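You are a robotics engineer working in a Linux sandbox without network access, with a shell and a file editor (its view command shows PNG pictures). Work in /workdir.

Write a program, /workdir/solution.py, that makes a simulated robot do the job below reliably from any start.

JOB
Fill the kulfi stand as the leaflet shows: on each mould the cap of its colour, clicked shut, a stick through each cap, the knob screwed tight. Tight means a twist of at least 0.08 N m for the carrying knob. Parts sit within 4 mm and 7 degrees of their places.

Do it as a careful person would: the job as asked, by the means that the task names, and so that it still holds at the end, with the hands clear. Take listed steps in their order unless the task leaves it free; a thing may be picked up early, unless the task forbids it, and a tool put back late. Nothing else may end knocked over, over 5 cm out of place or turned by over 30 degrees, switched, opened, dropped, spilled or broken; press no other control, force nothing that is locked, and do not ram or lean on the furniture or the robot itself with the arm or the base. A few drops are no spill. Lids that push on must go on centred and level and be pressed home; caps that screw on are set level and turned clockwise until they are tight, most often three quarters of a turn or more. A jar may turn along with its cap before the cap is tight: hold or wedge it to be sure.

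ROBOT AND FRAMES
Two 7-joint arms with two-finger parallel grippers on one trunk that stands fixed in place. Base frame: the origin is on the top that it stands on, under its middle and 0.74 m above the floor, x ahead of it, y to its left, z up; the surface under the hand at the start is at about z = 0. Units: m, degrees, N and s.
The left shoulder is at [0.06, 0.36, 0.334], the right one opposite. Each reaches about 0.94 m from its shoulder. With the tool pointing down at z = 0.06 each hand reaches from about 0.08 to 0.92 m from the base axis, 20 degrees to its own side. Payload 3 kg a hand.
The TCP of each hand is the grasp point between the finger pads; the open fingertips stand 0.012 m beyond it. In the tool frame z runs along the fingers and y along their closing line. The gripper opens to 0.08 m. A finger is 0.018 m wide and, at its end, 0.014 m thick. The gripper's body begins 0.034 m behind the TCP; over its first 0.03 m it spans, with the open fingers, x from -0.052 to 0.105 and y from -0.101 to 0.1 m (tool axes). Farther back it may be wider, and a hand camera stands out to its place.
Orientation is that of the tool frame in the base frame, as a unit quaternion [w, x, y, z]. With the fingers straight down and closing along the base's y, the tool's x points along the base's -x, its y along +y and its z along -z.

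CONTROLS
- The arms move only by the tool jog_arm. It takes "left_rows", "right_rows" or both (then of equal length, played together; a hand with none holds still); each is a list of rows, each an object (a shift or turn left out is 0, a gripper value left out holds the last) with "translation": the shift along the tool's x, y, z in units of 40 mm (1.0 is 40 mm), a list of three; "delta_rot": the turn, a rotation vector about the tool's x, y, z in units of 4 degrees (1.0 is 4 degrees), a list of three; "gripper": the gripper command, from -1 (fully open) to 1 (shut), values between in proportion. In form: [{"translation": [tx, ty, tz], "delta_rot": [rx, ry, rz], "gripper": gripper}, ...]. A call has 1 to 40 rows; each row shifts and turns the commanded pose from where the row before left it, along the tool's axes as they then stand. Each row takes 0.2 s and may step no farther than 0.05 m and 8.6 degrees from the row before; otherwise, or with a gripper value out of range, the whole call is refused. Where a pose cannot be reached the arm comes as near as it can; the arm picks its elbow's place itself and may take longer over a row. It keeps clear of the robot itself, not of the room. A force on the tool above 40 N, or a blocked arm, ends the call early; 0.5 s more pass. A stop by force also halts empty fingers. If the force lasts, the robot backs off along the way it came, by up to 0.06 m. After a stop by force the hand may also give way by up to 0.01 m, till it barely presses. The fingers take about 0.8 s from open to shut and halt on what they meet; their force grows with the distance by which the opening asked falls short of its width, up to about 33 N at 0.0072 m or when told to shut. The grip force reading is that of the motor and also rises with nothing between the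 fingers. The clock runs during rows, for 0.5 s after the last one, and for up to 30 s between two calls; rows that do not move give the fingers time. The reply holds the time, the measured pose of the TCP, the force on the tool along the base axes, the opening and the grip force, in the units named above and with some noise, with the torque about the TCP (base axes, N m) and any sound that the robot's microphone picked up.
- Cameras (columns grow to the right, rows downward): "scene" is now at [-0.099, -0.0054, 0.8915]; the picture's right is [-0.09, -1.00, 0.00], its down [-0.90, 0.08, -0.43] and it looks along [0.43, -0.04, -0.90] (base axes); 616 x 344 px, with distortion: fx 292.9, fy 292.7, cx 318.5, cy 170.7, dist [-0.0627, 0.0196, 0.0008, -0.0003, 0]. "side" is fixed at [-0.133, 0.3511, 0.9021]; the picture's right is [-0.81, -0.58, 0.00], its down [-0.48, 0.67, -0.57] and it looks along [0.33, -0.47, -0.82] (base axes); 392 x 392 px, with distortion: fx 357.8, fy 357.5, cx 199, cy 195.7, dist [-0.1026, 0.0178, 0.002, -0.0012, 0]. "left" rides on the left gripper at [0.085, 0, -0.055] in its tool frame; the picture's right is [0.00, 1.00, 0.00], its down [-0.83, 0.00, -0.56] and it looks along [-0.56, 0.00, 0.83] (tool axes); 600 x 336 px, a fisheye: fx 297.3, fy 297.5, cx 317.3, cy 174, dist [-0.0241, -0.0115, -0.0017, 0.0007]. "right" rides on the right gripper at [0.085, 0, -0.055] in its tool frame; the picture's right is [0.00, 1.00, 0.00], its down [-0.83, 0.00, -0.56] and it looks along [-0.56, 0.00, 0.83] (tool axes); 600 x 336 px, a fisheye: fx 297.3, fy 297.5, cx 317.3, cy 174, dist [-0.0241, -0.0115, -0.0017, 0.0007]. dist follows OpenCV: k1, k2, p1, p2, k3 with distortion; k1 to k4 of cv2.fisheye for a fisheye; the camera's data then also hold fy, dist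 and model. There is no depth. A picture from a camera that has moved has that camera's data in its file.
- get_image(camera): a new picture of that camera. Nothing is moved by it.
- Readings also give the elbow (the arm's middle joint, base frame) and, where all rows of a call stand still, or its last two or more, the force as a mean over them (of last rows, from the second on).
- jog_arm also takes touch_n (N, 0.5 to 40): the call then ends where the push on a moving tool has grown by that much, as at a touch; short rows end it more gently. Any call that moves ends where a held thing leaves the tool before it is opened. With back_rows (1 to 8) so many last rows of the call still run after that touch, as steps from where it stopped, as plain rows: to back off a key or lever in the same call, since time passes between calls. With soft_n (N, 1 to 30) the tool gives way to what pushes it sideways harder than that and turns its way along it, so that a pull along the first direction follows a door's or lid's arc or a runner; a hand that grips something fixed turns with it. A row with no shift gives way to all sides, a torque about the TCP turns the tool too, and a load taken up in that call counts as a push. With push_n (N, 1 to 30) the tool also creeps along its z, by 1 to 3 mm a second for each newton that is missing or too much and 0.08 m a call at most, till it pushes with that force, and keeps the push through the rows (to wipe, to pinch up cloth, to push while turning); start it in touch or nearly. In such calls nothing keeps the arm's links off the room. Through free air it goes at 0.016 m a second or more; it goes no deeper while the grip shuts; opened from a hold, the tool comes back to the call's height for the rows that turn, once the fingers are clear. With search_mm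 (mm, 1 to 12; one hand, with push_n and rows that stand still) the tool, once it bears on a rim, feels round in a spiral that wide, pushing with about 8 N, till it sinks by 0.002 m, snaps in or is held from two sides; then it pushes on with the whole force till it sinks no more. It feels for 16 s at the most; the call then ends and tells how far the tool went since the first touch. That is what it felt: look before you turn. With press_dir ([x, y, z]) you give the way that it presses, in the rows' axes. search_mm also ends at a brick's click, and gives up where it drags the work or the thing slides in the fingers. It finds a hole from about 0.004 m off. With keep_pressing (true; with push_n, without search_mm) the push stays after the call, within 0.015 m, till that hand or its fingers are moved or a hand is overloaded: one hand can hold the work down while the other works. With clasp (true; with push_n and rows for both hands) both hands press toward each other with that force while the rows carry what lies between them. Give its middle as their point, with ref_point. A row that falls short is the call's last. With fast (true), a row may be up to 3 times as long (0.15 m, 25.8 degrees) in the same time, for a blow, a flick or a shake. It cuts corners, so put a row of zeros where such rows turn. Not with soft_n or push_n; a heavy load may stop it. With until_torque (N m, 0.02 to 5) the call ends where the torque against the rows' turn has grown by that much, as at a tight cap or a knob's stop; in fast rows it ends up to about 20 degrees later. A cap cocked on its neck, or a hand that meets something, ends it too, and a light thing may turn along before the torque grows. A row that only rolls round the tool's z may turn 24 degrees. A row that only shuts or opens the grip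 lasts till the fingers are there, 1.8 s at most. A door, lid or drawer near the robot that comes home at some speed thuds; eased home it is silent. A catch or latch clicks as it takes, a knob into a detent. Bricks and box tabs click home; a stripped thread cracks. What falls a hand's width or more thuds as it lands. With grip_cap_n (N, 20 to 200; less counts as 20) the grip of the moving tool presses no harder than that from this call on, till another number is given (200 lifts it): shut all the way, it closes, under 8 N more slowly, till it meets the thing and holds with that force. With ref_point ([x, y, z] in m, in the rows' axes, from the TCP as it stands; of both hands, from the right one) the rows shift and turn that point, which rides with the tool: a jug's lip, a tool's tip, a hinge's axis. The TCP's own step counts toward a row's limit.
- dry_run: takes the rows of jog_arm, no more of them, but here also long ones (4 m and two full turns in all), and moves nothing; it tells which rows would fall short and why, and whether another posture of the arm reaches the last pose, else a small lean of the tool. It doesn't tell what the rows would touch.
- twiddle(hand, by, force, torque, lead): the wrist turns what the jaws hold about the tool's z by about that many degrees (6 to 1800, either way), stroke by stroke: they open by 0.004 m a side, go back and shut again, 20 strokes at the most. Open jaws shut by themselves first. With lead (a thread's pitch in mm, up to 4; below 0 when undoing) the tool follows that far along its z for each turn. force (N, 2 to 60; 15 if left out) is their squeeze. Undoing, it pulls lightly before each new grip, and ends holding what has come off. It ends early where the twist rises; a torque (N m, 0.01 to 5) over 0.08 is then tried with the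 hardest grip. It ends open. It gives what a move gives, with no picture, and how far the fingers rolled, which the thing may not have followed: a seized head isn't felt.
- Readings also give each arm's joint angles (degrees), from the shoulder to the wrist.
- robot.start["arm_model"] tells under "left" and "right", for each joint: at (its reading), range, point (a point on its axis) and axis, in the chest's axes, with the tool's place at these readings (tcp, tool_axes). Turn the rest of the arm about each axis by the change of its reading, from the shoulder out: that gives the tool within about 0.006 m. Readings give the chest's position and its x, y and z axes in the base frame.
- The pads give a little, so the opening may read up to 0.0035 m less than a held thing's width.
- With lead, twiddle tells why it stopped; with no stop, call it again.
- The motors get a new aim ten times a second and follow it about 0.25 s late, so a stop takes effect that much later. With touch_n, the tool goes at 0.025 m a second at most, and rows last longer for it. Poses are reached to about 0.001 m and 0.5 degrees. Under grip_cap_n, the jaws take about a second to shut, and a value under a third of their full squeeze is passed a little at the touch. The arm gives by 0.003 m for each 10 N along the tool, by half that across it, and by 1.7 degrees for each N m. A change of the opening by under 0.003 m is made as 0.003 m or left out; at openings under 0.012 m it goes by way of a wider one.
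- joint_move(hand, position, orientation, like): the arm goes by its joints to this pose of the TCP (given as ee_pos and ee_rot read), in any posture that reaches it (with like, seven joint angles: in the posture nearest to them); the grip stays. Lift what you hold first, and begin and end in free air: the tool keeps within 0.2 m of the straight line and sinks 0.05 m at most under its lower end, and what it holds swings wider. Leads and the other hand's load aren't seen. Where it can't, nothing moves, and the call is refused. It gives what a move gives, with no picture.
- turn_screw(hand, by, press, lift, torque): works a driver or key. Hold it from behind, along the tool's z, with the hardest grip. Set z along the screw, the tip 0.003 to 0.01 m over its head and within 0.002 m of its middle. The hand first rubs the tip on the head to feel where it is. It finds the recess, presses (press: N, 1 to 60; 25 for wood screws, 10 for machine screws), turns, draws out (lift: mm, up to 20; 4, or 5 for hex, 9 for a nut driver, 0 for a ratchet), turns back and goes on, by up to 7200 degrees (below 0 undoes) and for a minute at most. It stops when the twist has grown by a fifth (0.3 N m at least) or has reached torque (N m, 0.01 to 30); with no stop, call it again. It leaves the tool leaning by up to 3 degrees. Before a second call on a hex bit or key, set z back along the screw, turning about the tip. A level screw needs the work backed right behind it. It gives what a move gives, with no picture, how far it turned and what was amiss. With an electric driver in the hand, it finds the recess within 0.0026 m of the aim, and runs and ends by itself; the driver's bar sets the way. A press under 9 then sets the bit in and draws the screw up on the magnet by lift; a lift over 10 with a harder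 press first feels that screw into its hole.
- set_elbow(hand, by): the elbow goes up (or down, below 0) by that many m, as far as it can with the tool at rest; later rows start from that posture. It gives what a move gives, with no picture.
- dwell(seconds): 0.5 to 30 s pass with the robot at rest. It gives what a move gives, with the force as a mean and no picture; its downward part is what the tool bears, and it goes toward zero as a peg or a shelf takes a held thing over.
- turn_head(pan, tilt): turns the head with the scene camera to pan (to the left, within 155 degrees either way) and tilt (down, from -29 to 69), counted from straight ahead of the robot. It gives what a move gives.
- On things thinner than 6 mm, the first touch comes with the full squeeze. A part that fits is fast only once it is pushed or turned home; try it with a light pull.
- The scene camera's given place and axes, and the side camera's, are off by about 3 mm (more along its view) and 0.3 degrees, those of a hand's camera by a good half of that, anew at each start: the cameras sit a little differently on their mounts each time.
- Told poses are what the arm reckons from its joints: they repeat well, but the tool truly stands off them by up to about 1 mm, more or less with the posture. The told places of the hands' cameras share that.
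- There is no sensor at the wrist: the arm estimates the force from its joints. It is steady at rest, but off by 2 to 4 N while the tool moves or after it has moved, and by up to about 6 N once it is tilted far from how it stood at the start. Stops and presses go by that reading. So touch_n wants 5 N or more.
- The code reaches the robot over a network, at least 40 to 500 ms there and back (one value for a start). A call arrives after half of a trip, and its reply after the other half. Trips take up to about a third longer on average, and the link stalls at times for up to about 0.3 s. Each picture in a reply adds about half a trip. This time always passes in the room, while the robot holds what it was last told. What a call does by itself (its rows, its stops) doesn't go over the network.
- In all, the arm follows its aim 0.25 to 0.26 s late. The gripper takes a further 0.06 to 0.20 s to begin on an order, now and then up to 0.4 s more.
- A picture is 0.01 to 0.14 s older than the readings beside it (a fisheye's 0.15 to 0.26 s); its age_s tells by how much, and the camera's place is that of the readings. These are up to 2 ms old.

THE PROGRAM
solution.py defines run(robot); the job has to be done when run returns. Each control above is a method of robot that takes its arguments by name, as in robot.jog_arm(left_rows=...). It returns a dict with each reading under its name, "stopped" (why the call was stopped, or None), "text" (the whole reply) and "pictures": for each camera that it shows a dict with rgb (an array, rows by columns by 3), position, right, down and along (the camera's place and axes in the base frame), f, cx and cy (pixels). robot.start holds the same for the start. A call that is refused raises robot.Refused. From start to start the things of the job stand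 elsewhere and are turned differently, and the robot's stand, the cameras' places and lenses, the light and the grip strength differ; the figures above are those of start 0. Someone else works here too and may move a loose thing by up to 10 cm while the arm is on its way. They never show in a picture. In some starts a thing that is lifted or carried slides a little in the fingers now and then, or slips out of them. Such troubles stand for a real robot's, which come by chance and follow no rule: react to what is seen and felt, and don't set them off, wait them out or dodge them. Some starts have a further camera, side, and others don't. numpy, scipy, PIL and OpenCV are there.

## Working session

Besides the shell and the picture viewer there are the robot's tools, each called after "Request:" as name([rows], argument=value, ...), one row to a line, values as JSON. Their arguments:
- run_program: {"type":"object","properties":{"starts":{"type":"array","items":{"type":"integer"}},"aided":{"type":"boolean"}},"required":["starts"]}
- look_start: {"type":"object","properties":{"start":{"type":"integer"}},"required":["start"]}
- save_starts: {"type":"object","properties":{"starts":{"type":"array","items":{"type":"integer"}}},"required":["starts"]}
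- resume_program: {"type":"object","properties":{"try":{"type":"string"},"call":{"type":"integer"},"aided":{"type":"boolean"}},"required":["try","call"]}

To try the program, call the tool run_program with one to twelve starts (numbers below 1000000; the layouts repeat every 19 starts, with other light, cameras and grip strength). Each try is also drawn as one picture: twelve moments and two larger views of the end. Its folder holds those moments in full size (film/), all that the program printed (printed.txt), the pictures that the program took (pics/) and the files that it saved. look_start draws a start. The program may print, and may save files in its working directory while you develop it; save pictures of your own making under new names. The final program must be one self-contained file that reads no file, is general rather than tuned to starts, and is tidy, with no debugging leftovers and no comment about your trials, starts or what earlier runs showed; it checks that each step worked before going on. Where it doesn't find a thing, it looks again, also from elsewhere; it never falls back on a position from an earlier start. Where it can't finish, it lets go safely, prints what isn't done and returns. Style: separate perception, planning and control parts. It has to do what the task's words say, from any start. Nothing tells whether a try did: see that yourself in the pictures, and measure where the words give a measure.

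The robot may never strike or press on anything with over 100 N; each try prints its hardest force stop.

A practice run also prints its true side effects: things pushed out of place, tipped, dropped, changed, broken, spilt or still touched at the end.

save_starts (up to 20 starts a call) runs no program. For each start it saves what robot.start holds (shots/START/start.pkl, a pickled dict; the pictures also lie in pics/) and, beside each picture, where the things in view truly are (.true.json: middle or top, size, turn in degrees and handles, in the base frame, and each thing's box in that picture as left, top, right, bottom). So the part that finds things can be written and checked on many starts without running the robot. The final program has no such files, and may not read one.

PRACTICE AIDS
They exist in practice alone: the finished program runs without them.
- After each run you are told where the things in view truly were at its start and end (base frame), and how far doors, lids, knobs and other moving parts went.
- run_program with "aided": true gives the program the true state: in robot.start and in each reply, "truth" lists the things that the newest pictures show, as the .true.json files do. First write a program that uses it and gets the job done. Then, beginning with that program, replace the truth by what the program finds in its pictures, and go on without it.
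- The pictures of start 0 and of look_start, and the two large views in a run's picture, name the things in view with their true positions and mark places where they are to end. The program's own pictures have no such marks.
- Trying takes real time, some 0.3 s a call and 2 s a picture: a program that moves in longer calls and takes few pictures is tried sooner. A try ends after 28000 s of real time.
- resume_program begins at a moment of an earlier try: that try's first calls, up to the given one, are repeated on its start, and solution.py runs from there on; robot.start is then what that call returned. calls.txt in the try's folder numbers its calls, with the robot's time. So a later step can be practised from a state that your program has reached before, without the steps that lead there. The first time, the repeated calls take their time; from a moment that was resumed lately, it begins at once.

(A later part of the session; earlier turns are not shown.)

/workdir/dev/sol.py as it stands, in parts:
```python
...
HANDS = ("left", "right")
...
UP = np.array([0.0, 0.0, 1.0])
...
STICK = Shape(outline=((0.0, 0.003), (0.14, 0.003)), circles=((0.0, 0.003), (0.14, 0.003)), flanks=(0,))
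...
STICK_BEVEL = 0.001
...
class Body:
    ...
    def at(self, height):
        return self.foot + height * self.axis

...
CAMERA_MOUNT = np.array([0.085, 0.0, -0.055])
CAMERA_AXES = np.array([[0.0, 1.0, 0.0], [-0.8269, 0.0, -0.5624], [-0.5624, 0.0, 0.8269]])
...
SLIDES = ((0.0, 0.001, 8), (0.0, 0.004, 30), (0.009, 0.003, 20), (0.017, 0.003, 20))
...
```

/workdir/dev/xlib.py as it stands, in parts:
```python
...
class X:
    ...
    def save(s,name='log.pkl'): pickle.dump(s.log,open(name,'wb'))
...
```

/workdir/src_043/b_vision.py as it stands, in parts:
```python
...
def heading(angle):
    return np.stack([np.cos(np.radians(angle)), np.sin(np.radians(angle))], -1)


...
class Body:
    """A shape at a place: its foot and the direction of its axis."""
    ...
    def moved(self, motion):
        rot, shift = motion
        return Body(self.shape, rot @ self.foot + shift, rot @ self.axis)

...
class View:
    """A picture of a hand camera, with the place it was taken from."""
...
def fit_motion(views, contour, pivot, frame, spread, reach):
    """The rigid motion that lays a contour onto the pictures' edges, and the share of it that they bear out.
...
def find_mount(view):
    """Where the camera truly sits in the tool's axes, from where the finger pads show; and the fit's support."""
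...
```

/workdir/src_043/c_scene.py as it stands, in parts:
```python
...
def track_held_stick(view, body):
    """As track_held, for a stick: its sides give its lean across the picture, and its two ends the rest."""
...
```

```bash
cd /workdir; python3 - <<'E'
from PIL import Image, ImageDraw
fs=['455_left','470_left','497_right','501_right','517_right','526_right','574_left','577_left','609_left','612_left','647_right','650_right']
W=Image.new('RGB',(1800,900))
for k,f in enumerate(fs):
    im=Image.open(f'runs/043_start202/pics/{f}.png').convert('RGB').crop((278,216,358,336)).resize((300,450),Image.BICUBIC)
    im=im.point(lambda v:int(255*(v/255)**0.6))
    ImageDraw.Draw(im).text((5,5),f,fill='yellow'); W.paste(im,(300*(k%6),450*(k//6)))
W.save('dev/a.png')
E
for i in 446_left 449_left 455_left 458_left 463_left 466_left 470_left 479_left 488_right 491_right 497_right 501_right 506_right 509_right 514_right 517_right 526_right 574_left 577_left 609_left 612_left 647_right 650_right 653_right; do echo $i $(cut -c1-160 runs/043_start202/pics/$i.json); done
```

```text
446_left {"position": [0.3653, -0.0765, 0.2758], "right": [0.7652, 0.6439, -0.0012], "down": [0.5336, -0.633, 0.561], "along": [0.3604, -0.4298, -0.8279], "f": 297.3, "c
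449_left {"position": [0.3652, -0.0753, 0.2313], "right": [0.765, 0.644, -0.0009], "down": [0.5335, -0.6329, 0.561], "along": [0.3608, -0.4296, -0.8278], "f": 297.3, "cx
455_left {"position": [0.2002, 0.0162, 0.3722], "right": [-0.3311, 0.9436, -0.0019], "down": [0.7833, 0.276, 0.5571], "along": [0.5262, 0.1829, -0.8304], "f": 297.3, "cx
458_left {"position": [0.195, 0.0133, 0.3222], "right": [-0.3328, 0.943, 0.0023], "down": [0.7462, 0.2618, 0.612], "along": [0.5766, 0.2054, -0.7908], "f": 297.3, "cx":
463_left {"position": [0.1954, 0.0128, 0.3194], "right": [-0.3328, 0.943, 0.0024], "down": [0.7462, 0.2618, 0.6122], "along": [0.5766, 0.2055, -0.7907], "f": 297.3, "cx"
466_left {"position": [0.1957, 0.0133, 0.3197], "right": [-0.3328, 0.943, -0.0025], "down": [0.756, 0.2684, 0.5969], "along": [0.5636, 0.1968, -0.8023], "f": 297.3, "cx"
470_left {"position": [0.1996, 0.0133, 0.3482], "right": [-0.3328, 0.943, 0.0037], "down": [0.7936, 0.2779, 0.5413], "along": [0.5094, 0.1831, -0.8409], "f": 297.3, "cx"
479_left {"position": [0.198, 0.0143, 0.2779], "right": [-0.3335, 0.9428, -0.0016], "down": [0.7907, 0.2806, 0.5441], "along": [0.5135, 0.1802, -0.839], "f": 297.3, "cx"
488_right {"position": [0.4199, -0.4268, 0.2728], "right": [-1.0, -0.0026, 0.0044], "down": [0.0003, 0.8247, 0.5656], "along": [-0.0052, 0.5656, -0.8247], "f": 297.3, "cx
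491_right {"position": [0.4213, -0.428, 0.228], "right": [-1.0, -0.0026, 0.0042], "down": [0.0002, 0.8246, 0.5657], "along": [-0.005, 0.5657, -0.8246], "f": 297.3, "cx":
497_right {"position": [0.3425, -0.0844, 0.371], "right": [-0.9997, -0.0241, -0.0006], "down": [-0.0203, 0.8302, 0.5572], "along": [-0.013, 0.557, -0.8304], "f": 297.3, "
501_right {"position": [0.3445, -0.0866, 0.3239], "right": [-0.9997, -0.0251, 0.0037], "down": [-0.0183, 0.8138, 0.5808], "along": [-0.0176, 0.5806, -0.814], "f": 297.3,
506_right {"position": [0.344, -0.0873, 0.3223], "right": [-0.9997, -0.0241, -0.0028], "down": [-0.0211, 0.8086, 0.5879], "along": [-0.0119, 0.5878, -0.8088], "f": 297.3,
509_right {"position": [0.344, -0.0873, 0.3223], "right": [-0.9997, -0.0241, -0.0028], "down": [-0.0211, 0.8086, 0.5879], "along": [-0.0119, 0.5878, -0.8088], "f": 297.3,
514_right {"position": [0.3445, -0.0876, 0.3228], "right": [-0.9997, -0.024, -0.0028], "down": [-0.0211, 0.8086, 0.5879], "along": [-0.0119, 0.5878, -0.8088], "f": 297.3,
517_right {"position": [0.3455, -0.0858, 0.324], "right": [-0.9997, -0.024, 0.001], "down": [-0.019, 0.8167, 0.5766], "along": [-0.0147, 0.5764, -0.8171], "f": 297.3, "cx
526_right {"position": [0.448, -0.2211, 0.3694], "right": [-0.9502, -0.3117, 0.0049], "down": [-0.2523, 0.7778, 0.5756], "along": [-0.1832, 0.5457, -0.8178], "f": 297.3,
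574_left {"position": [0.4821, 0.0218, 0.3721], "right": [-0.2859, -0.9583, -0.0045], "down": [-0.794, 0.2343, 0.5611], "along": [-0.5366, 0.164, -0.8277], "f": 297.3, "
577_left {"position": [0.4832, 0.0218, 0.3278], "right": [-0.2862, -0.9582, -0.0042], "down": [-0.7939, 0.2345, 0.561], "along": [-0.5365, 0.1639, -0.8278], "f": 297.3,
609_left {"position": [0.4244, 0.1882, 0.3715], "right": [0.8255, -0.5644, 0.0001], "down": [-0.4668, -0.6828, 0.5619], "along": [-0.3171, -0.4639, -0.8272], "f": 297.3,
612_left {"position": [0.424, 0.1885, 0.3285], "right": [0.8256, -0.5643, 0.001], "down": [-0.4703, -0.687, 0.5539], "along": [-0.3119, -0.4578, -0.8326], "f": 297.3, "c
647_right {"position": [0.237, 0.1706, 0.3698], "right": [0.6482, 0.7615, -0.003], "down": [0.6303, -0.5343, 0.5634], "along": [0.4274, -0.367, -0.8262], "f": 297.3, "cx"
650_right {"position": [0.2373, 0.1711, 0.3259], "right": [0.6481, 0.7615, 0.0024], "down": [0.6309, -0.5388, 0.5583], "along": [0.4264, -0.3603, -0.8296], "f": 297.3, "c
653_right {"position": [0.2366, 0.17, 0.326], "right": [0.6483, 0.7614, 0.0024], "down": [0.631, -0.5389, 0.558], "along": [0.4263, -0.3602, -0.8298], "f": 297.3, "cx": 3
```

View /workdir/dev/a.png

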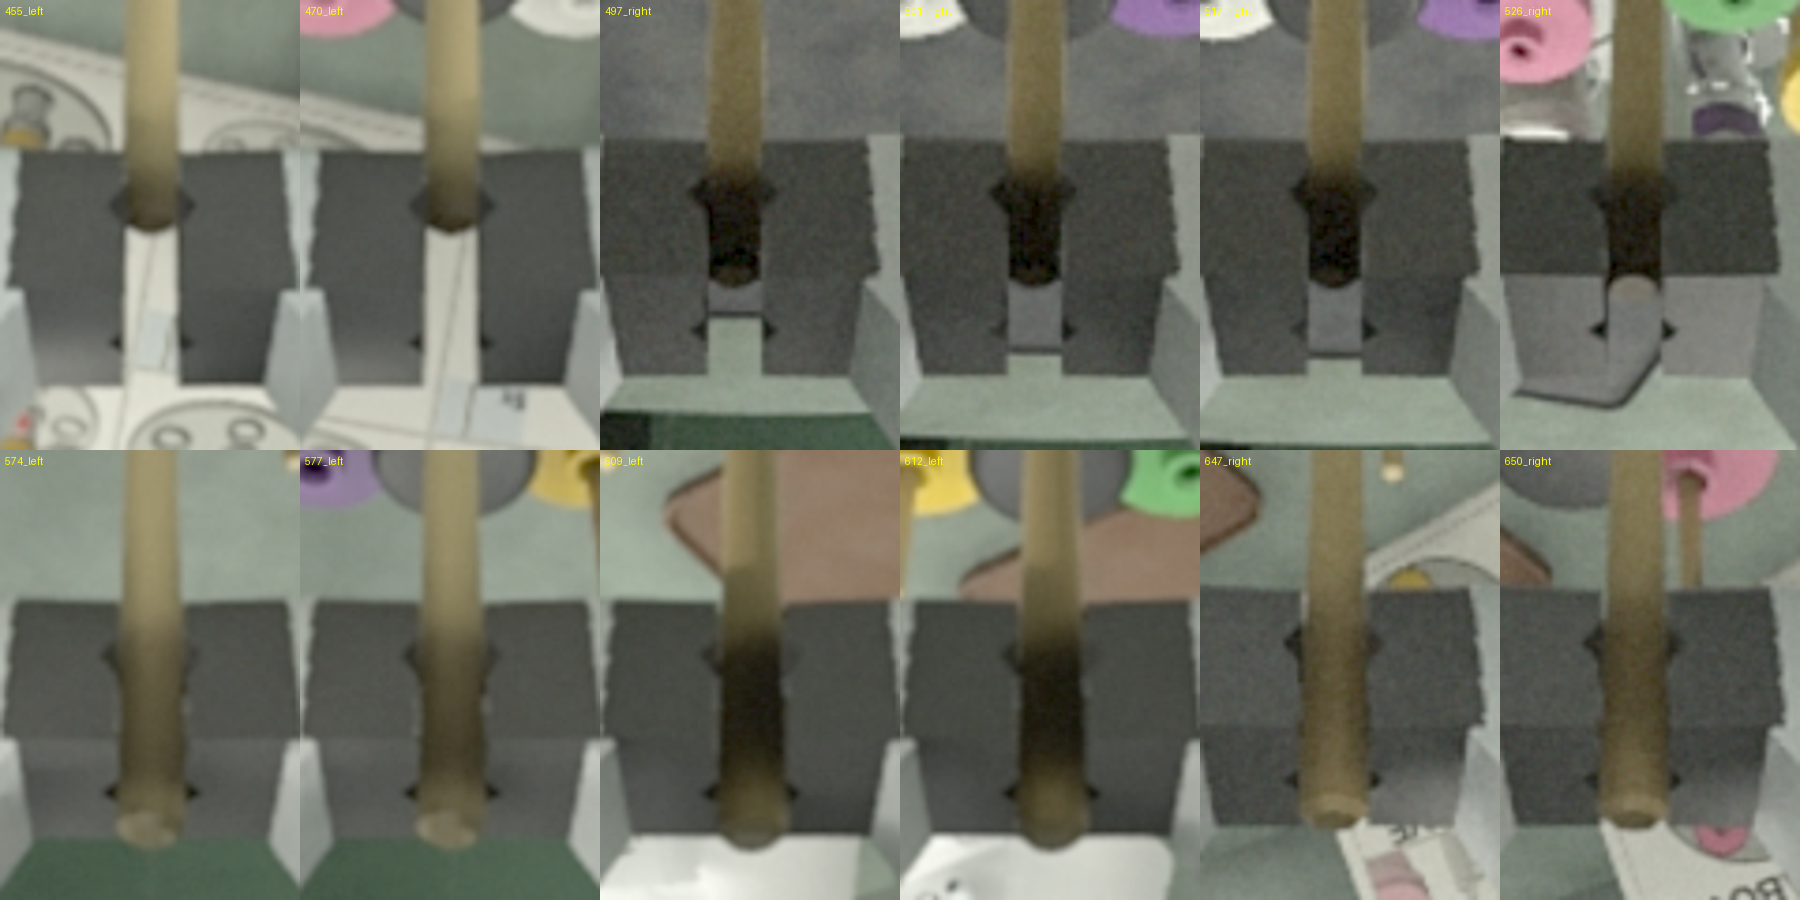

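```bash
cd /workdir; sed -n 1,330p src/d_planning.py
```

```text
# ======================================================================================
# Planning: tool poses, the arms' kinematics, clearances, and the choice of a way
# ======================================================================================
# A pose is [x, y, z, yaw, pitch]: at yaw 0 and pitch 0 the fingers point down and the hand's camera is on
# the robot's side; pitch tips the fingers towards the camera's side.

TRAVEL_HEIGHT = 0.31  # of the TCP, where a hand begins and ends a move by the joints
HOVER_HEIGHT = 0.22   # of the TCP, where an empty hand is clear of all things
CARRY_HEIGHT = 0.185  # of a carried part's foot
WELL_OVER = 0.085     # how far over its grasp a hand hovers at the least
CLOSE_OVER = 0.04     # how far over its grasp a hand halts for a close look
PITCHES = (0.0, -14.0, 14.0, -20.0, -26.0, 26.0, -38.0, 38.0)  # at which a hand may take a part
OFFER_PITCHES = (0.0, -14.0, 14.0, -24.0, -32.0)               # the same, for a part that it is to offer
STEEPEST = 51.0       # of the pitch at which a hand is planned to set a part down
MEETING = np.array([0.36, 0.0, 0.33])  # where one hand offers a part to the other
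LIMIT_MARGIN = 4.0    # what a plan keeps from the joints' limits, as the true way differs a little
STRETCHED_ELBOW = 33.0
WIDEST_SWING = 120.0
FARTHEST_BACK = -64.0  # of the shoulder, on a way from one posture to another
BERTH = 0.018
PARKED = np.array([0.0, -25.0, -70.0, 118.0, 0.0, 85.0, -45.0])
NEAREST_LEAFLET = np.array([0.49, 0.0])  # the room is taken to be this tight until the leaflet has been seen
BASE_PLATE = np.array([0.123, 0.14, 0.08])  # how far the hand's corners keep from either arm's foot
HEAD_POLE = (np.array([0.04, 0.0, 0.0]), np.array([-0.1, 0.0, 0.9]), 0.07)


def turns_about(axis, angles):
    cross = np.cross(np.eye(3), axis)
    angles = np.radians(angles)[..., None, None]
    return np.eye(3) + np.sin(angles) * cross + (1 - np.cos(angles)) * (cross @ cross)


def tool_axes(poses):
    return turns_about(UP, poses[..., 3]) @ np.diag([-1.0, 1.0, -1.0]) @ turns_about([0, 1.0, 0], poses[..., 4])


def pose_of(position, axes):
    return np.r_[position, np.degrees([np.arctan2(-axes[0, 1], axes[1, 1]), np.arctan2(axes[2, 0], -axes[2, 2])])]


def wrap(angle):
    return (angle + 180.0) % 360.0 - 180.0


def at_height(poses, height):
    raised = np.array(poses, float)
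    raised[..., 2] = height
    return raised


def lifted(poses, by):
    return at_height(poses, np.asarray(poses)[..., 2] + by)


def backed_off(poses):
    return poses - np.concatenate([0.07 * tool_axes(poses)[..., 2], 0 * poses[..., 3:]], -1)


def way_up(poses, sidestep, height):
    """The corners of the way from a grasp up to the height: straight, or with a step aside close over the grasp."""
    height = np.maximum(height, poses[..., 2] + WELL_OVER)
    if not sidestep.any():
        return [at_height(poses, height)]
    aside = lifted(poses, CLOSE_OVER) + np.r_[sidestep, 0, 0, 0]
    return [lifted(poses, CLOSE_OVER), aside, at_height(aside, height)]


def distance_to_segment(points, start, end):
    span = end - start
    share = np.clip(((points - start) * span).sum(-1) / (span ** 2).sum(-1), 0, 1)
    return np.linalg.norm(points - start - share[..., None] * span, axis=-1)


def hand_underside(opening):
    """Points on the faces of fingers, gripper body, camera and wrist that can be its lowest, in the tool's axes."""
    def patch(x0, x1, y0, y1, z0, z1):
        x, y = np.meshgrid(np.linspace(x0, x1, 2 + int((x1 - x0) / 0.009)),
                           np.linspace(y0, y1, 2 + int((y1 - y0) / 0.009)))
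        return np.stack([x, y, z0 + (z1 - z0) * (y - y0) / (y1 - y0)], -1).reshape(-1, 3)

    pad = opening / 2
    finger = np.vstack([patch(-0.009, 0.009, pad, pad + 0.014, 0.012, 0.012),
                        patch(-0.01, 0.01, pad + 0.014, pad + 0.034, -0.002, -0.022)])
    wrist = [np.r_[0.046 * heading(angle), z] for angle in range(135, 226, 15) for z in (-0.09, -0.11, -0.13, -0.15)]
    return np.vstack([finger, finger * [1, -1, 1], wrist, patch(-0.031, 0.031, -0.101, 0.101, -0.034, -0.034),
                      patch(-0.052, -0.036, -0.03, 0.03, -0.034, -0.034),
                      patch(0.04, 0.105, -0.035, 0.035, -0.034, -0.034)])


class Space:
    """What stands in the arms' way: the room, and the things of the job as upright columns (x, y, radius, top)."""

    def __init__(self, bodies=(), trays=(), leaflet=None):
        self.trays = trays
        self.columns = [column for body in bodies for column in body.columns()]
        self.origin, self.doubt = (NEAREST_LEAFLET, 0.14) if leaflet is None else (leaflet, 0.04)

    def room_gap(self, points):
        """How far points are from the table, the leaning leaflet, and the wall with its rack and its door frame."""
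        x, y, z = np.moveaxis(points - [*self.origin, 0.0], -1, 0)
        leaflet = np.maximum((0.55 * z - x) * 0.87, z - 0.27)
        rack = np.maximum.reduce([-0.15 - x, 0.615 - self.doubt - y, 0.28 - z])
        door_frame = np.maximum(0.05 - x, 0.69 - self.doubt + y)
        return np.minimum.reduce([z, leaflet, 0.17 - x, rack, door_frame])

    def column_gap(self, points):
        gap = np.full(points.shape[:-1], 1.0)
        lowest = points[..., 2].min(initial=1.0)
        for x, y, radius, top in self.columns:
            if top > lowest - 0.12:
                beside = np.hypot(points[..., 0] - x, points[..., 1] - y) - radius
                gap = np.minimum(gap, np.maximum(beside, points[..., 2] - top))
        return gap

    def hand_gap(self, poses, opening):
        """How much room the hand has at each pose, and on its way straight down to it."""
        underside = hand_underside(opening)
        points = poses[:, None, :3] + underside @ tool_axes(poses).transpose(0, 2, 1)
        floor = points[..., 2] - floor_at(points, self.trays) + np.where(underside[:, 2] > -0.03, 0.014, 0.004)
        rims = [np.maximum(np.abs(tray.beyond_rim(points)) - 0.004, points[..., 2] - TRAY_RIM) for tray in self.trays]
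        return np.minimum.reduce([self.column_gap(points), self.room_gap(points + 0.01 * UP), floor, *rims]).min(1)


class Arm:
    """One arm's kinematics, for many postures (joint angles) at once."""

    HAND_CORNERS = np.array([[x, y, z] for z in (-0.04, -0.09) for x, y in
                             ((0.0, -0.085), (0.0, 0.085), (-0.035, 0.0), (0.088, 0.0))] + [[0.0, 0.0, 0.0]])
    NATURAL = np.array([[-100, 100], [-45, 50], [-100, 100], [70, 165], [-150, 150], [-10, 110], [-45, -45]])

    def __init__(self, model, chest):
        self.reference = np.array(model["at"], float)
        self.limits = np.array(model["range"], float)
        self.limits[[0, 2]] = self.limits[[0, 2]].clip(-WIDEST_SWING, WIDEST_SWING)
        self.limits[3, 0] = STRETCHED_ELBOW
        self.pivots = np.array(model["point"]) + chest
        self.axes = unit(np.array(model["axis"], float))
        self.tcp = np.array(model["tcp"]) + chest
        self.tool = np.array(model["tool_axes"], float).T
        self.base = self.pivots[0]
        self.margin = LIMIT_MARGIN
        self.corners = self.HAND_CORNERS
        self.neighbours = [HEAD_POLE]

    def among(self, capsules, load=None):
        """The same arm beside these capsules of the other one, and with a load (a body in the tool's axes)."""
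        arm = copy(self)
        arm.neighbours = [HEAD_POLE, *capsules]
        if load:
            arm.corners = np.insert(self.corners, -1, [load.foot, load.at(load.shape.height)], 0)
        return arm

    def without_margin(self):
        arm = copy(self)
        arm.margin = 0.0
        return arm

    def frames(self, postures):
        """The joints' pivots and axes, the TCP and the tool's axes."""
        rot, shift = np.tile(np.eye(3), (len(postures), 1, 1)), np.zeros((len(postures), 3))
        pivots, axes = [], []
        for pivot, axis, angle in zip(self.pivots, self.axes, (postures - self.reference).T):
            pivots.append(rot @ pivot + shift)
            axes.append(rot @ axis)
            rot = rot @ turns_about(axis, angle)
            shift = pivots[-1] - rot @ pivot
        return np.stack(pivots, 1), np.stack(axes, 1), rot @ self.tcp + shift, rot @ self.tool

    def reach(self, postures, poses, steps, any_yaw=False):
        """Moves to the poses by least joint motion, as the robot does; gives the postures and what they miss by."""
        wanted = tool_axes(poses)
        for step in range(steps + 1):
            pivots, axes, tcp, tool = self.frames(postures)
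            turn = np.cross(tool, wanted, axis=1)
            error = np.hstack([poses[:, :3] - tcp, turn[..., 2] if any_yaw else turn.sum(2) / 2])
            if step == steps:
                upside_down = (tool[..., 2] * wanted[..., 2]).sum(1) < 0
                return postures, np.abs(error).max(1) + upside_down
            jacobian = np.concatenate([np.cross(axes, tcp[:, None] - pivots), axes], 2)
            gram = jacobian.transpose(0, 2, 1) @ jacobian + 2e-5 * np.eye(6)
            change = np.degrees(jacobian @ np.linalg.solve(gram, error[..., None]))[..., 0]
            postures = postures + change / np.maximum(np.abs(change).max(1, keepdims=True) / 20, 1)

    def way(self, start, end, count):
        """Poses from start to end (left out: the start), bent round the arm's base."""
        def polar(poses):
            flat = poses[..., :2] - self.base[:2]
            return np.concatenate([np.linalg.norm(flat, axis=-1)[..., None],
                                   np.arctan2(flat[..., 1:], flat[..., :1]), poses[..., 2:]], -1)

        share = np.linspace(0, 1, count + 1)[1:].reshape(-1, *[1] * np.ndim(start))
        way = polar(start) + share * (polar(end) - polar(start))
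        way[..., :2] = self.base[:2] + way[..., :1] * np.stack([np.cos(way[..., 1]), np.sin(way[..., 1])], -1)
        return way

    def at_ease(self, poses):
        """The poses, pushed a little away from either arm's base where near it, and drawn in where far out."""
        eased = np.array(poses, float)
        for base, far in ((self.base[:2], 0.66), (self.base[:2] * [1, -1], np.inf)):
            radius = np.linalg.norm(poses[..., :2] - base, axis=-1, keepdims=True)
            eased[..., :2] += unit(poses[..., :2] - base) * np.clip(np.clip(radius, 0.34, far) - radius, -0.1, 0.07)
        return eased

    def spheres(self, postures):
        """Spheres that fill the hand, and those that fill the forearm; and the upper arm's capsules."""
        pivots, axes, tcp, tool = self.frames(postures)
        shoulder, elbow, wrist = (pivots[:, [i]] for i in (0, 3, 5))
        hand = tcp[:, None] + self.corners @ tool.transpose(0, 2, 1)
        links = np.concatenate([elbow, (elbow + wrist) / 2, (elbow + 3 * wrist) / 4, wrist, wrist + 0.06 * axes[:, [5]],
                                wrist - 0.06 * axes[:, [5]], (tcp - 0.18 * tool[..., 2])[:, None]], 1)
        across = 0.065 * axes[:, [1]]
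        capsules = [(shoulder * [1, 1, 0], shoulder, 0.075), (shoulder - across, shoulder + across, 0.065),
                    (shoulder, elbow, 0.07)]
        return hand, links, capsules

    def capsules(self, posture):
        """The whole arm in one posture as capsules (start, end, radius) with a berth round them; the last is the hand."""
        hand, links, capsules = self.spheres(posture[None])
        capsules += [(links[0, 0], links[0, 3], 0.08), (links[0, 3], hand[0, -1], 0.11)]
        return [(start, end, radius + BERTH) for start, end, radius in capsules]

    def clearance(self, postures, space):
        """How far hand and forearm stay from the rest of the robot and the room, and the forearm from the things."""
        hand, links, own = self.spheres(postures)
        gaps = [np.minimum(space.room_gap(links), space.column_gap(links)) - 0.062, space.room_gap(hand[:, 4:8]) - 0.02,
                (np.abs(np.abs(hand) - np.abs(self.base) * [1, 1, 0]) - BASE_PLATE).max(2)]
        for start, end, radius in own + self.neighbours:
            gaps.append(distance_to_segment(hand, start, end) - radius - 0.022)
        for start, end, radius in own[:2] + self.neighbours:
            gaps.append(distance_to_segment(links, start, end) - radius - 0.058)
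        return np.concatenate(gaps, 1).min(1)

    def strain(self, postures, space):
        """A cost that grows near the joints' limits and where clearance is short; infinite beyond."""
        gap = self.clearance(postures, space)
        slack = np.minimum(postures - self.limits[:, 0], self.limits[:, 1] - postures).min(1) - self.margin
        return np.where((gap > 0) & (slack > 0), np.exp(-gap.clip(0) / 0.015) + np.exp(-slack.clip(0) / 5), np.inf)

    def follow(self, postures, corners, space):
        """Plays ways from corner to corner (each an array of poses); gives the last postures and the worst strains."""
        postures, worst = postures.copy(), np.zeros(len(postures))
        for start, end in zip(corners, corners[1:]):
            span = np.abs(end - start).max(0, initial=0) / [0.04, 0.04, 0.04, 15.0, 15.0]
            for poses in self.way(start, end, int(span.max()) + 2):
                live = np.isfinite(worst)
                postures[live], miss = self.reach(postures[live], poses[live], 3)
                strain = np.maximum(worst[live], self.strain(postures[live], space))
                worst[live] = np.where(miss < 0.002, strain, np.inf)
        return postures, worst

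    def postures_at(self, poses):
        """A spread of postures for each of the poses, which share their position; and which pose each is for."""
        seeds = np.random.default_rng(1).uniform(*self.NATURAL.T, (240, 7))
        seeds[:120, [2, 4]] *= 0.3
        tipped = np.repeat(poses[:1], len(seeds), 0)
        tipped[:, 3:] = poses[np.arange(len(seeds)) % len(poses), 3:]
        seeds, miss = self.reach(seeds, tipped, 25, any_yaw=True)
        seeds = seeds[(miss < 0.05) & (seeds[:, 3] > 25)]
        seeds = seeds[np.argsort(np.abs(seeds[:, [2, 4]]).sum(1))]
        seeds = seeds[np.sort(np.unique(np.round(seeds[:, [0, 2, 4]] / 22), axis=0, return_index=True)[1])][:60]
        index = np.tile(np.arange(len(poses)), len(seeds))
        postures = np.repeat(seeds, len(poses), 0)
        _, axes, _, tool = self.frames(postures)
        wanted = tool_axes(poses[index])[..., 1]
        roll = np.arctan2((np.cross(tool[..., 1], wanted) * axes[:, 6]).sum(1), (tool[..., 1] * wanted).sum(1))
        middle = self.limits[6].mean()
        postures[:, 6] = middle + wrap(postures[:, 6] + np.degrees(roll) - middle)
        postures, miss = self.reach(postures, poses[index], 8)
        return postures[miss < 0.001], index[miss < 0.001]


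def awkwardness(postures):
    """A small cost for an elbow or a wrist that is swung aside."""
    return (postures[:, 2] / 100) ** 2 + (postures[:, 4] / 200) ** 2


@dataclass
class Plan:
    """How one hand gets to a pose: the posture to travel to, and what that and all that follows costs."""
    hand: str
    pose: np.ndarray
    sidestep: np.ndarray
    posture: np.ndarray
    cost: float
    height: float = 0.0  # at which it takes the part


def plan_carries(arm, postures, starts, ends, costs, space):
    """For each start, the best of the end poses to go over to and sink to.

    Gives those poses, with the yaw unwrapped the way the hand is to turn, and the ways' costs.
    """
    each = 2 * len(ends)
    postures, starts = np.repeat(postures, each, 0), np.repeat(starts, each, 0)
    goals = np.tile(np.repeat(ends, 2, 0), (len(starts) // each, 1))
    turn = wrap(goals[:, 3] - starts[:, 3])
    turn[1::2] -= 360 * np.sign(turn[1::2] + 1e-9)
    goals[:, 3] = starts[:, 3] + turn
    over = at_height(goals, starts[:, 2])
    total = np.tile(np.repeat(costs, 2), len(starts) // each) + np.abs(turn) / 500
    live = np.abs(turn) < 290
    total[~live] = np.inf
    postures, across = arm.follow(postures[live], [starts[live], over[live]], space)
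    postures, down = arm.follow(postures, [over[live], goals[live]], space)
    total[live] += across + down + awkwardness(postures)
    best = total.reshape(-1, each).argmin(1) + np.arange(0, len(total), each)
    return goals[best], total[best]


def plan_approach(hand, arm, poses, costs, sidestep, space, onward):
    """The best plan for coming down to one of the poses; None if there is none.

    onward(postures, poses), if given, tells the cost of what is to follow from there.
    """
    postures, index = arm.postures_at(poses)
    cost = costs[index] + awkwardness(postures) + arm.strain(postures, space)
    keep = np.argsort(cost)[:min(700, np.isfinite(cost).sum())]
    postures, poses, cost = postures[keep], poses[index[keep]], cost[keep]
    corners = [poses, *way_up(poses, sidestep, HOVER_HEIGHT)]
    corners.append(arm.at_ease(at_height(corners[-1], corners[-1][:, 2].clip(TRAVEL_HEIGHT))))
    entries, strain = arm.follow(postures, corners, space)
    cost = cost + strain
    keep = np.argsort(cost)[:min(300, np.isfinite(cost).sum())]
    if onward and len(keep):
        cost[keep] += onward(postures[keep], poses[keep])
    for i in sorted(keep, key=cost.__getitem__)[:5]:
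        if cost[i] < np.inf and plan_travel(arm, PARKED, entries[i], space):
            return Plan(hand, poses[i], sidestep, entries[i], cost[i])
```

```bash
cd /workdir; sed -n 331,600p src/d_planning.py; grep -h "SLID stick" runs/0[2-4]*/trace.txt | wc -l;  grep -H "SLID stick" runs/0[2-4]*/trace.txt | cut -c1-150 | head -50
```

```text
    return None


def plan_travel(arm, start, goal, space, variant=0):
    """Postures, a short hop apart, that take an arm from start to goal high above the work; None if there are none.

    Each variant gives another way.
    """
    def plain(posture):
        """Two untwisted postures that face the same way: one upright, one drawn in."""
        swing = np.clip(posture[0] + 0.8 * posture[2], -80, 60)
        return [np.r_[max(swing, 0), shoulder, min(swing, 0), elbow, 0, 85, posture[6]]
                for shoulder, elbow in ((-15, 120), (FARTHEST_BACK, 150))]

    def room(postures):
        hand, links, _ = arm.spheres(postures)
        wrist_out = np.linalg.norm((links[:, 3] - arm.base)[:, :2], axis=1)
        return np.minimum.reduce([hand[..., 2].min(1) - 0.215, space.room_gap(hand).min(1) - 0.03,
                                  wrist_out - 0.075, arm.clearance(postures, space)])

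    def free(firsts, lasts):
        """Which straight ways have room; next to an end that is short of room they may be so too."""
        way = np.linspace(firsts, lasts, 25)
        away = np.abs(way[..., None, :6] - ends[:, :6]).max(-1)
        least = (room(ends) - 0.002 + 0.001 * (away - 10).clip(0)).min(-1).clip(None, 0)
        return (room(way.reshape(-1, 7)).reshape(least.shape) > least).all(0)

    def length(firsts, lasts):
        return np.linalg.norm((lasts - firsts) * [1, 1, 1, 1, 0.5, 0.5, 0.2], axis=-1)

    ends, random = np.array([start, goal]), np.random.default_rng(variant)
    if not variant and free(ends[:1], ends[1:])[0]:
        return short_hops(arm, ends)
    stops = random.dirichlet([0.3, 0.3, 0.15, 0.4, 0.15, 0.4], 900) @ np.array([*ends, *plain(start), *plain(goal)])
    stops = np.clip(stops + random.normal(0, 1, (900, 7)) * random.uniform(5, 22, (900, 1)),
                    arm.limits[:, 0] + 8, arm.limits[:, 1] - 8)
    stops[:, 1] = stops[:, 1].clip(FARTHEST_BACK)
    stops = stops[room(stops) > 0]
    firsts, lasts = (np.flatnonzero(free(end, stops)) for end in ends)
    if not len(firsts) or not len(lasts):
        return None
    pairs = np.vstack([np.tile(np.intersect1d(firsts, lasts), (2, 1)).T,
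                       np.c_[random.choice(firsts, 4000), random.choice(lasts, 4000)]])
    first, last = stops[pairs.T]
    cost = length(start, first) + length(first, last) + length(last, goal) + 40 * (pairs[:, 0] != pairs[:, 1])
    for batch in np.array_split(np.argsort(cost), 10):
        found = pairs[batch[free(first[batch], last[batch])]]
        if len(found):
            return short_hops(arm, [start, *stops[list(dict.fromkeys(found[0]))], goal])
    return None


def short_hops(arm, route):
    """Divides a route of postures so that on each hop the tool keeps near a straight line."""
    hops = []
    for first, last in zip(route, route[1:]):
        tcp = arm.frames(np.linspace(first, last, 25))[2]
        bow = distance_to_segment(tcp, tcp[0], tcp[-1] + 1e-6).max()
        sag = min(tcp[0, 2], tcp[-1, 2]) - tcp[:, 2].min()
        hops += list(np.linspace(first, last, int(np.sqrt(max(bow / 0.12, sag / 0.03))) + 2)[1:])
    return hops


def pose_for(grip, foot, yaw, tilt=0.0):
    """The pose at which a part (grip: where it is in the tool's axes) has its foot at that point, with that tilt."""
    upright_at = np.degrees(np.arctan2(grip.axis[0], -grip.axis[2]))
    pose = np.array([0.0, 0.0, 0.0, yaw, upright_at - np.copysign(tilt, upright_at)])
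    pose[:3] = foot - tool_axes(pose) @ grip.foot
    return pose


def grasp_poses(body, height, yaws, pitch, trays):
    """Poses that take a part at that height along it, if the fingertips can go so low; a tipped hand stays higher."""
    cos, sin = heading(abs(pitch))
    x, y, z = point = body.at(height)
    tips = max(z - FINGERTIP, floor_at(point, trays) + 0.1 * body.shape.radius)
    return np.array([[x, y, tips + FINGERTIP * cos + FINGER_WIDTH / 2 * sin, yaw, pitch] for yaw in yaws])


def in_tool(body, pose):
    """A body in the axes of the tool at the pose, once the jaws have shut on it and drawn it to their middle."""
    axes, plane = tool_axes(pose), np.array([1.0, 0.0, 1.0])
    axis, height = unit(body.axis @ axes * plane), (pose[:3] - body.foot) @ body.axis
    return Body(body.shape, (body.at(height) - pose[:3]) @ axes * plane - height * axis, axis)


def righting(part, poses):
    """From grasps of a mould that leans in its ring: where the jaws are to shut, and where they then have it upright.

    Both moves swing it about the ring, which so stays where it is. For any other part there are no such poses.
    """
    if part.ring is None:
        return []
    across, squared = tool_axes(poses)[..., 1], poses.copy()
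    squared[:, :3] += ((part.ring - poses[:, :3]) * across).sum(1, keepdims=True) * across
    foot = at_height(part.ring, CUP.height + 0.005)
    return [squared, np.array([pose_for(in_tool(part.body, pose), foot, pose[3]) for pose in poses])]


@dataclass
class Aim:
    """Where a part's foot is to go, the hand's yaws that may put it there, a cost for each, and the part's tilt."""
    foot: np.ndarray
    yaws: np.ndarray
    costs: np.ndarray
    tilt: float = 0.0

    def poses(self, kind, grip, space):
        """The poses that have the held part there with room for the hand to let go, and their costs."""
        poses = np.array([pose_for(grip, self.foot, wrap(yaw), self.tilt) for yaw in self.yaws])
        roomy = space.hand_gap(poses, kind.opening) > 0.002
        return poses[roomy], self.costs[roomy]


def aim_at_rest(place, fallen=None):
    """For a part that is to stand at the place, or to lie there as that fallen body does."""
    aim = Aim(place, np.arange(0.0, 360.0, 36.0), np.zeros(10))
    if fallen:
        aim.foot, aim.tilt = at_height(place, resting(fallen.shape, fallen.tilt, 0.0).foot[2]), fallen.tilt
    return aim


def aim_at_home(kind, colour, scene):
    """At a ring the hand keeps its camera outside, where the post is not in its way."""
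    foot = scene.home(kind, colour).foot
    if kind is KNOBS:
        return aim_at_rest(foot)
    aside = np.array([0.0, -12.0, 12.0] + [-45.0, 45.0] * (kind is STICKS))
    return Aim(foot, scene.stand.bearing(colour) + 180 + aside, np.sqrt(np.abs(aside) / 130))


def carry_height(kind):
    """Where the TCP is when a held part clears all that stands on the table."""
    return CARRY_HEIGHT + kind.grasp


def waiting_height(kind):
    """Where a held part's foot waits over its place; a stick's end waits where it shows against the plain cap."""
    return kind.ledges[0] + (0.028 if kind is STICKS else 0.014)


def sidesteps_for(arm, part, space):
    """No step aside; and for a part near an arm's base, where it is cramped, also a step away from that."""
    body = part.body
    base = min(arm.base[:2], arm.base[:2] * [1, -1], key=lambda base: np.linalg.norm(body.foot[:2] - base))
    step = 0.07 * unit(body.foot[:2] - base)
    swept = np.vstack([body.ring(0.0, body.shape.radius) + np.r_[share * step, CLOSE_OVER] for share in (0.5, 1)])
    if part.ring is None and np.linalg.norm(body.foot[:2] - base) < 0.32 and space.column_gap(swept).min() > 0.005:
        return [np.zeros(2), step]
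    return [np.zeros(2)]


def grasps_for(part, to_offer):
    """The ways to take a part, as (height, yaws, pitch); one that is to be offered keeps its top free."""
    kind, body = part.kind, part.body
    if part.ring is not None:
        fans = np.arange(-190.0, 170.0, 10.0).reshape(-1, 3)
    elif FALLEN < body.tilt < UPSIDE_DOWN:
        fans = [body.bearing + turn + np.array([-5.0, 0.0, 5.0]) for turn in ([0] if to_offer else [0, 180])]
    else:
        fans = [np.arange(-185.0, 175.0, 5.0)]
    if to_offer:
        handles = kind.handles if abs(body.tilt - max(kind.tilts)) < 25 else ()
        return [(height, fans[0], pitch) for height in handles for pitch in OFFER_PITCHES]
    return [(kind.grasp, yaws, pitch) for yaws in fans for pitch in PITCHES]


def roomiest(part, poses, sidestep, space):
    """Of every three grasp poses the roomiest, if the hand can come down to it; and how much room it has there."""
    passed = [poses] + [lifted(poses, CLOSE_OVER) + np.r_[share * sidestep, 0, 0, 0]
                        for share in (0.3, 0.6, 1) if sidestep.any()]
    gaps = np.min([space.hand_gap(each, part.kind.opening) for each in passed + righting(part, poses)], 0)
    best = (gaps.reshape(-1, 3) + [0, 0.001, 0]).argmax(1) + np.arange(0, len(poses), 3)
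    best = best[gaps[best] >= 0.004]
    return poses[best], gaps[best]


def carrying_costs(arm, part, sidestep, ends, costs, space):
    """A function that tells for grasps (postures and poses) what it costs to take the part on to one of the ends."""
    def onward(postures, starts):
        corners = [starts, *righting(part, starts)]
        corners += way_up(corners[-1], sidestep, carry_height(part.kind))
        postures, lift = arm.follow(postures, corners, space)
        return lift + plan_carries(arm, postures, corners[-1], ends, costs, space)[1]

    return onward


def plan_pick(arms, space, part, aim, bias, to_offer=False):
    """The best plan for taking a part so that this hand, or with to_offer the other one, can bring it to the aim.

    bias(hand, pitch) gives a cost to begin with. Gives None if there is no such plan.
    """
    kind, body = part.kind, part.body
    options = [(bias(hand, pitch) + abs(pitch) / 10 + 0.7 * sidestep.any(), hand, sidestep, height, yaws, pitch)
               for hand in arms for height, yaws, pitch in grasps_for(part, to_offer)
               for sidestep in sidesteps_for(arms[hand], part, space)]
    best = None
    for extra, hand, sidestep, height, yaws, pitch in sorted(options, key=lambda option: option[0]):
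        if best and best.cost < extra + 1.2:
            break
        poses, gaps = roomiest(part, grasp_poses(body, height, yaws, pitch, space.trays), sidestep, space)
        if not len(poses):
            continue
        onward = None
        if not to_offer:
            ends, costs = aim.poses(kind, in_tool(body, poses[0]), space)
            if not len(ends) or abs(ends[0, 4]) > STEEPEST:
                continue
            onward = carrying_costs(arms[hand], part, sidestep, ends, costs, space)
        plan = plan_approach(hand, arms[hand], poses, extra + 2 * np.exp(-gaps / 0.008), sidestep, space, onward)
        if plan is None or best and best.cost <= plan.cost:
            continue
        if not to_offer or plan_handover(arms, hand, replace(part, body=in_tool(body, plan.pose)), aim, space):
            best = replace(plan, height=height)
    return best


def plan_handover(arms, hand, held, aim, space):
    """A posture in which a hand offers its part upright, and a plan for the other to take it; None if there is none.

    The taker's fingers lie across the giver's, but on a mould, where they would meet its palm, alongside them.
    """
    giver, taker, kind, grip, still = arms[hand], arms[OTHER[hand]], held.kind, held.body, np.zeros(2)
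    pitch = pose_for(grip, MEETING, 0.0)[4]
    place = MEETING + 0.12 * UP * (abs(pitch) > 135)
    offers = np.array([[*place, -np.sign(giver.base[1]) * turn, pitch] for turn in np.arange(30.0, 151.0, 20.0)])
    postures, index = giver.postures_at(offers)
    costs = giver.follow(postures, [offers[index], backed_off(offers[index])], space)[1] + awkwardness(postures)
    options = []
    for i in np.argsort(costs)[:min(12, np.isfinite(costs).sum())]:
        offer = offers[index[i]]
        body = grip.moved((tool_axes(offer), offer[:3]))
        poses = grasp_poses(body, kind.grasp, offer[3] + np.array([180] if kind is MOULDS else [90, 270]), 0.0, [])
        onward = carrying_costs(taker, held, still, *aim.poses(kind, in_tool(body, poses[0]), space), space)
        plan = plan_approach(OTHER[hand], taker.among(giver.capsules(postures[i])[:-1]), poses, np.zeros(2), still,
                             space, lambda *grasps: onward(*grasps).clip(None, 5.0))
        if plan and plan_travel(giver, PARKED, postures[i], space):
            options.append((costs[i] + plan.cost, postures[i], replace(plan, height=kind.grasp)))
    return min(options, key=lambda option: option[0])[1:] if options else None


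def lookout(plan, point):
    """The highest pose on a plan's way down from which the hand's camera has the point well inside its picture."""
    top = way_up(plan.pose, plan.sidestep, HOVER_HEIGHT)[-1]
    for height in np.linspace(top[2], plan.pose[2] + CLOSE_OVER, 8):
        pose = at_height(top, height)
        right, down, along = CAMERA_AXES @ ((point - pose[:3]) @ tool_axes(pose) - CAMERA_MOUNT)
        if abs(down) < 0.42 * along and abs(right) < 0.9 * along:
            break
    return pose


def plan_view(arm, place, space):
    """A posture with the hand at the place and its camera looking about straight down; None if there is none."""
    poses = np.array([[*place, yaw, 29.0] for yaw in (0.0, -20.0, 20.0)])
    postures, index = arm.postures_at(poses)
    cost = arm.strain(postures, space) + awkwardness(postures) + (index > 0) if len(index) else [np.inf]
    return postures[np.argmin(cost)] if np.isfinite(cost).any() else None
23
runs/026_start19/trace.txt:      held SLID stick by [ 0.  -0.5 -0.2] turn 5.1 foot in tool [-11.1  -1.3 130.5]
runs/026_start19/trace.txt:      held SLID stick by [-0.1  0.2 -0.2] turn 5.8 foot in tool [ -7.2  -0.8 129.8]
runs/026_start19/trace.txt:      held SLID stick by [ 0.  -0.   0.6] turn 4.8 foot in tool [-18.2  -0.9 129.3]
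runs/026_start19/trace.txt:      held SLID stick by [-0.1 -0.1  0.2] turn 7.3 foot in tool [  4.6  -0.7 130.3]
runs/026_start19/trace.txt:      held SLID stick by [ 0.  -0.3 -0. ] turn 3.4 foot in tool [ -7.9  -1.3 130.4]
runs/026_start19/trace.txt:      held SLID stick by [ 0.   0.1 -0.3] turn 3.8 foot in tool [-16.6  -0.9 129.3]
runs/026_start19/trace.txt:      held SLID stick by [-0.1  0.1  0.2] turn 5.5 foot in tool [  3.7  -0.4 130.1]
runs/026_start19/trace.txt:      held SLID stick by [ 0.  -0.2 -0.5] turn 3.6 foot in tool [ -8.3  -1.1 130. ]
runs/026_start19/trace.txt:      held SLID stick by [0.1 0.1 0. ] turn 3.8 foot in tool [-22.4  -0.9 127.7]
runs/026_start19/trace.txt:      held SLID stick by [-0.1  0.1 -0.4] turn 3.5 foot in tool [-14.8  -1.5 128.4]
runs/026_start19/trace.txt:      held SLID stick by [-0.1 -0.1  0. ] turn 4.4 foot in tool [-12.1  -1.7 128.7]
runs/026_start19/trace.txt:      held SLID stick by [-0.2  0.1 -0.1] turn 8.2 foot in tool [  4.1  -0.6 129.5]
runs/026_start32/trace.txt:      held SLID stick by [ 0.  -0.2  0.1] turn 4.8 foot in tool [-13.1  -0.5 130.2]
runs/026_start32/trace.txt:      held SLID stick by [-0.  0.  0.] turn 4.3 foot in tool [ -3.2   0.1 130.8]
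runs/026_start32/trace.txt:      held SLID stick by [ 0.  -0.1 -0.1] turn 4.6 foot in tool [-13.8  -0.3 130. ]
runs/026_start32/trace.txt:      held SLID stick by [-0.   0.1  0. ] turn 4.0 foot in tool [ -4.4  -0.  130.7]
runs/026_start32/trace.txt:      held SLID stick by [-0.1 -0.   0. ] turn 5.0 foot in tool [  4.5  -0.1 130. ]
runs/029_start38/trace.txt:      held SLID stick by [-0.  -0.  -3.3] turn 0.0 foot in tool [  0.5  -0.3 127.3]
runs/033_start8/trace.txt:      held SLID stick by [-0.1 -0.2 -5.4] turn 1.2 foot in tool [  2.6   0.3 125.7]
runs/036_start102/trace.txt:      held SLID stick by [-0.   0.1 -3.4] turn 0.0 foot in tool [  0.1  -0.5 127.6]
runs/036_start105/trace.txt:      held SLID stick by [-0.  -0.   4.3] turn 0.0 foot in tool [ -0.5  -0.  135.7]
runs/042_start130/trace.txt:      held SLID stick by [-0.  -0.1 -3.1] turn 0.3 foot in tool [ -0.1  -0.4 128.1]
runs/042_start130/trace.txt:      held SLID stick by [0.  0.1 3.3] turn 0.0 foot in tool [ -1.4  -0.7 131.5]
```

```bash
cd /workdir; cat >> dev/vt.py <<'E'
def picview(run,name,opening=0.0045,mount=CAMERA_MOUNT):
    p=json.load(open(f'/workdir/runs/{run}/pics/{name}.json')); p['rgb']=cv2.imread(f'/workdir/runs/{run}/pics/{name}.png')[...,::-1]
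    tool=np.array([p['right'],p['down'],p['along']]).T@CAMERA_AXES
    return View(p,np.array(p['position'])-tool@CAMERA_MOUNT,opening,mount)
def mounts(run):
    out={}
    for h in HANDS:
        f=sorted(glob.glob(f'/workdir/runs/{run}/pics/*_{h}.png'))[1].split('/')[-1][:-4]
        out[h]=find_mount(picview(run,f,0.0799))[0]
    return out
E
cat > dev/t80.py <<'E'
from vt import *
run='043_start202'; M=mounts(run); print(M)
for n in ['455_left','458_left','463_left','466_left','470_left','497_right','501_right','506_right','509_right','514_right','517_right','526_right','574_left','609_left','647_right']:
    v=picview(run,n,0.0045,M[n.split('_')[1]])
    body=Body(STICK,np.array([0,0,0.131]),-UP).moved((v.tool,v.tcp))
    around = np.r_[-50:51:10, 130:231:10]
    rim = body.at(STICK.height - STICK_BEVEL) + STICK.radius * heading(around) @ v.tool[:, :2].T
    tangents = heading(around + 90) @ v.tool[:, :2].T
    out=[]
    for drop, slide, reach in SLIDES:
        lower = -drop * body.axis
        (rot, shift), support = fit_motion([v], lambda _, motion: (rim + lower + motion[1], tangents), v.tcp, v.tool, np.array([0, 0.0002, slide, 0, 0, 0]), reach)
        out.append(f'{((shift+lower)@v.tool)[2]*1000:5.1f}:{support:.2f}')
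    b=track_held_stick(v,body)
    print(n,*out, None if b is None else ((b.foot-v.tcp)@v.tool*1000).round(1))
E
export OMP_NUM_THREADS=1 OPENBLAS_NUM_THREADS=1; python3 dev/t80.py
```

```text
{'left': array([ 0.0854, -0.0003, -0.054 ]), 'right': array([ 0.0848,  0.0013, -0.0549])}
455_left  -1.5:0.38  -1.5:0.38  17.6:0.38  17.6:0.38 [  7.3   0.4 130.8]
458_left  -1.3:0.25  -4.4:0.49  17.5:0.38  17.6:0.38 [  6.    0.8 130.9]
463_left  -1.9:0.33  -4.9:0.50  17.5:0.43  17.5:0.44 [  3.4   1.3 131. ]
466_left  -0.5:0.10  -6.6:0.36  17.4:0.56  17.4:0.57 [ -3.7   1.6 148.3]
470_left  -0.5:0.11  -7.8:0.35  17.5:0.39  17.5:0.39 [  4.1   0.6 131. ]
497_right   2.9:0.36   6.3:0.38  10.1:0.40  20.2:0.20 [  3.5  -0.7 131. ]
501_right  -0.7:0.36   2.5:0.30  10.1:0.40  19.6:0.20 [  3.5  -0.3 131. ]
506_right   0.0:0.37  -5.6:0.42  10.1:0.43  20.4:0.14 [  3.2   0.  130.9]
509_right   0.0:0.38  -5.5:0.38  10.1:0.43  22.2:0.12 [  3.    0.2 131. ]
514_right   0.0:0.37  -5.4:0.44  10.0:0.40  20.4:0.19 [  2.5  -0.2 131. ]
517_right  -1.2:0.37  -6.5:0.40   9.9:0.37  20.2:0.17 [  2.5   0.  131. ]
526_right   0.8:0.14  11.2:0.16   7.1:0.31  21.9:0.02 [  1.    0.7 131. ]
574_left  -0.4:0.48  -0.4:0.48  -0.4:0.48  24.8:0.24 [ -0.    0.2 130.6]
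609_left  -0.9:0.41  -0.9:0.41   2.1:0.09  24.1:0.07 [ -1.2  -0.  131. ]
647_right   0.2:0.54   0.2:0.53   0.2:0.53  23.1:0.07 [ -0.7  -0.8 131.2]
```

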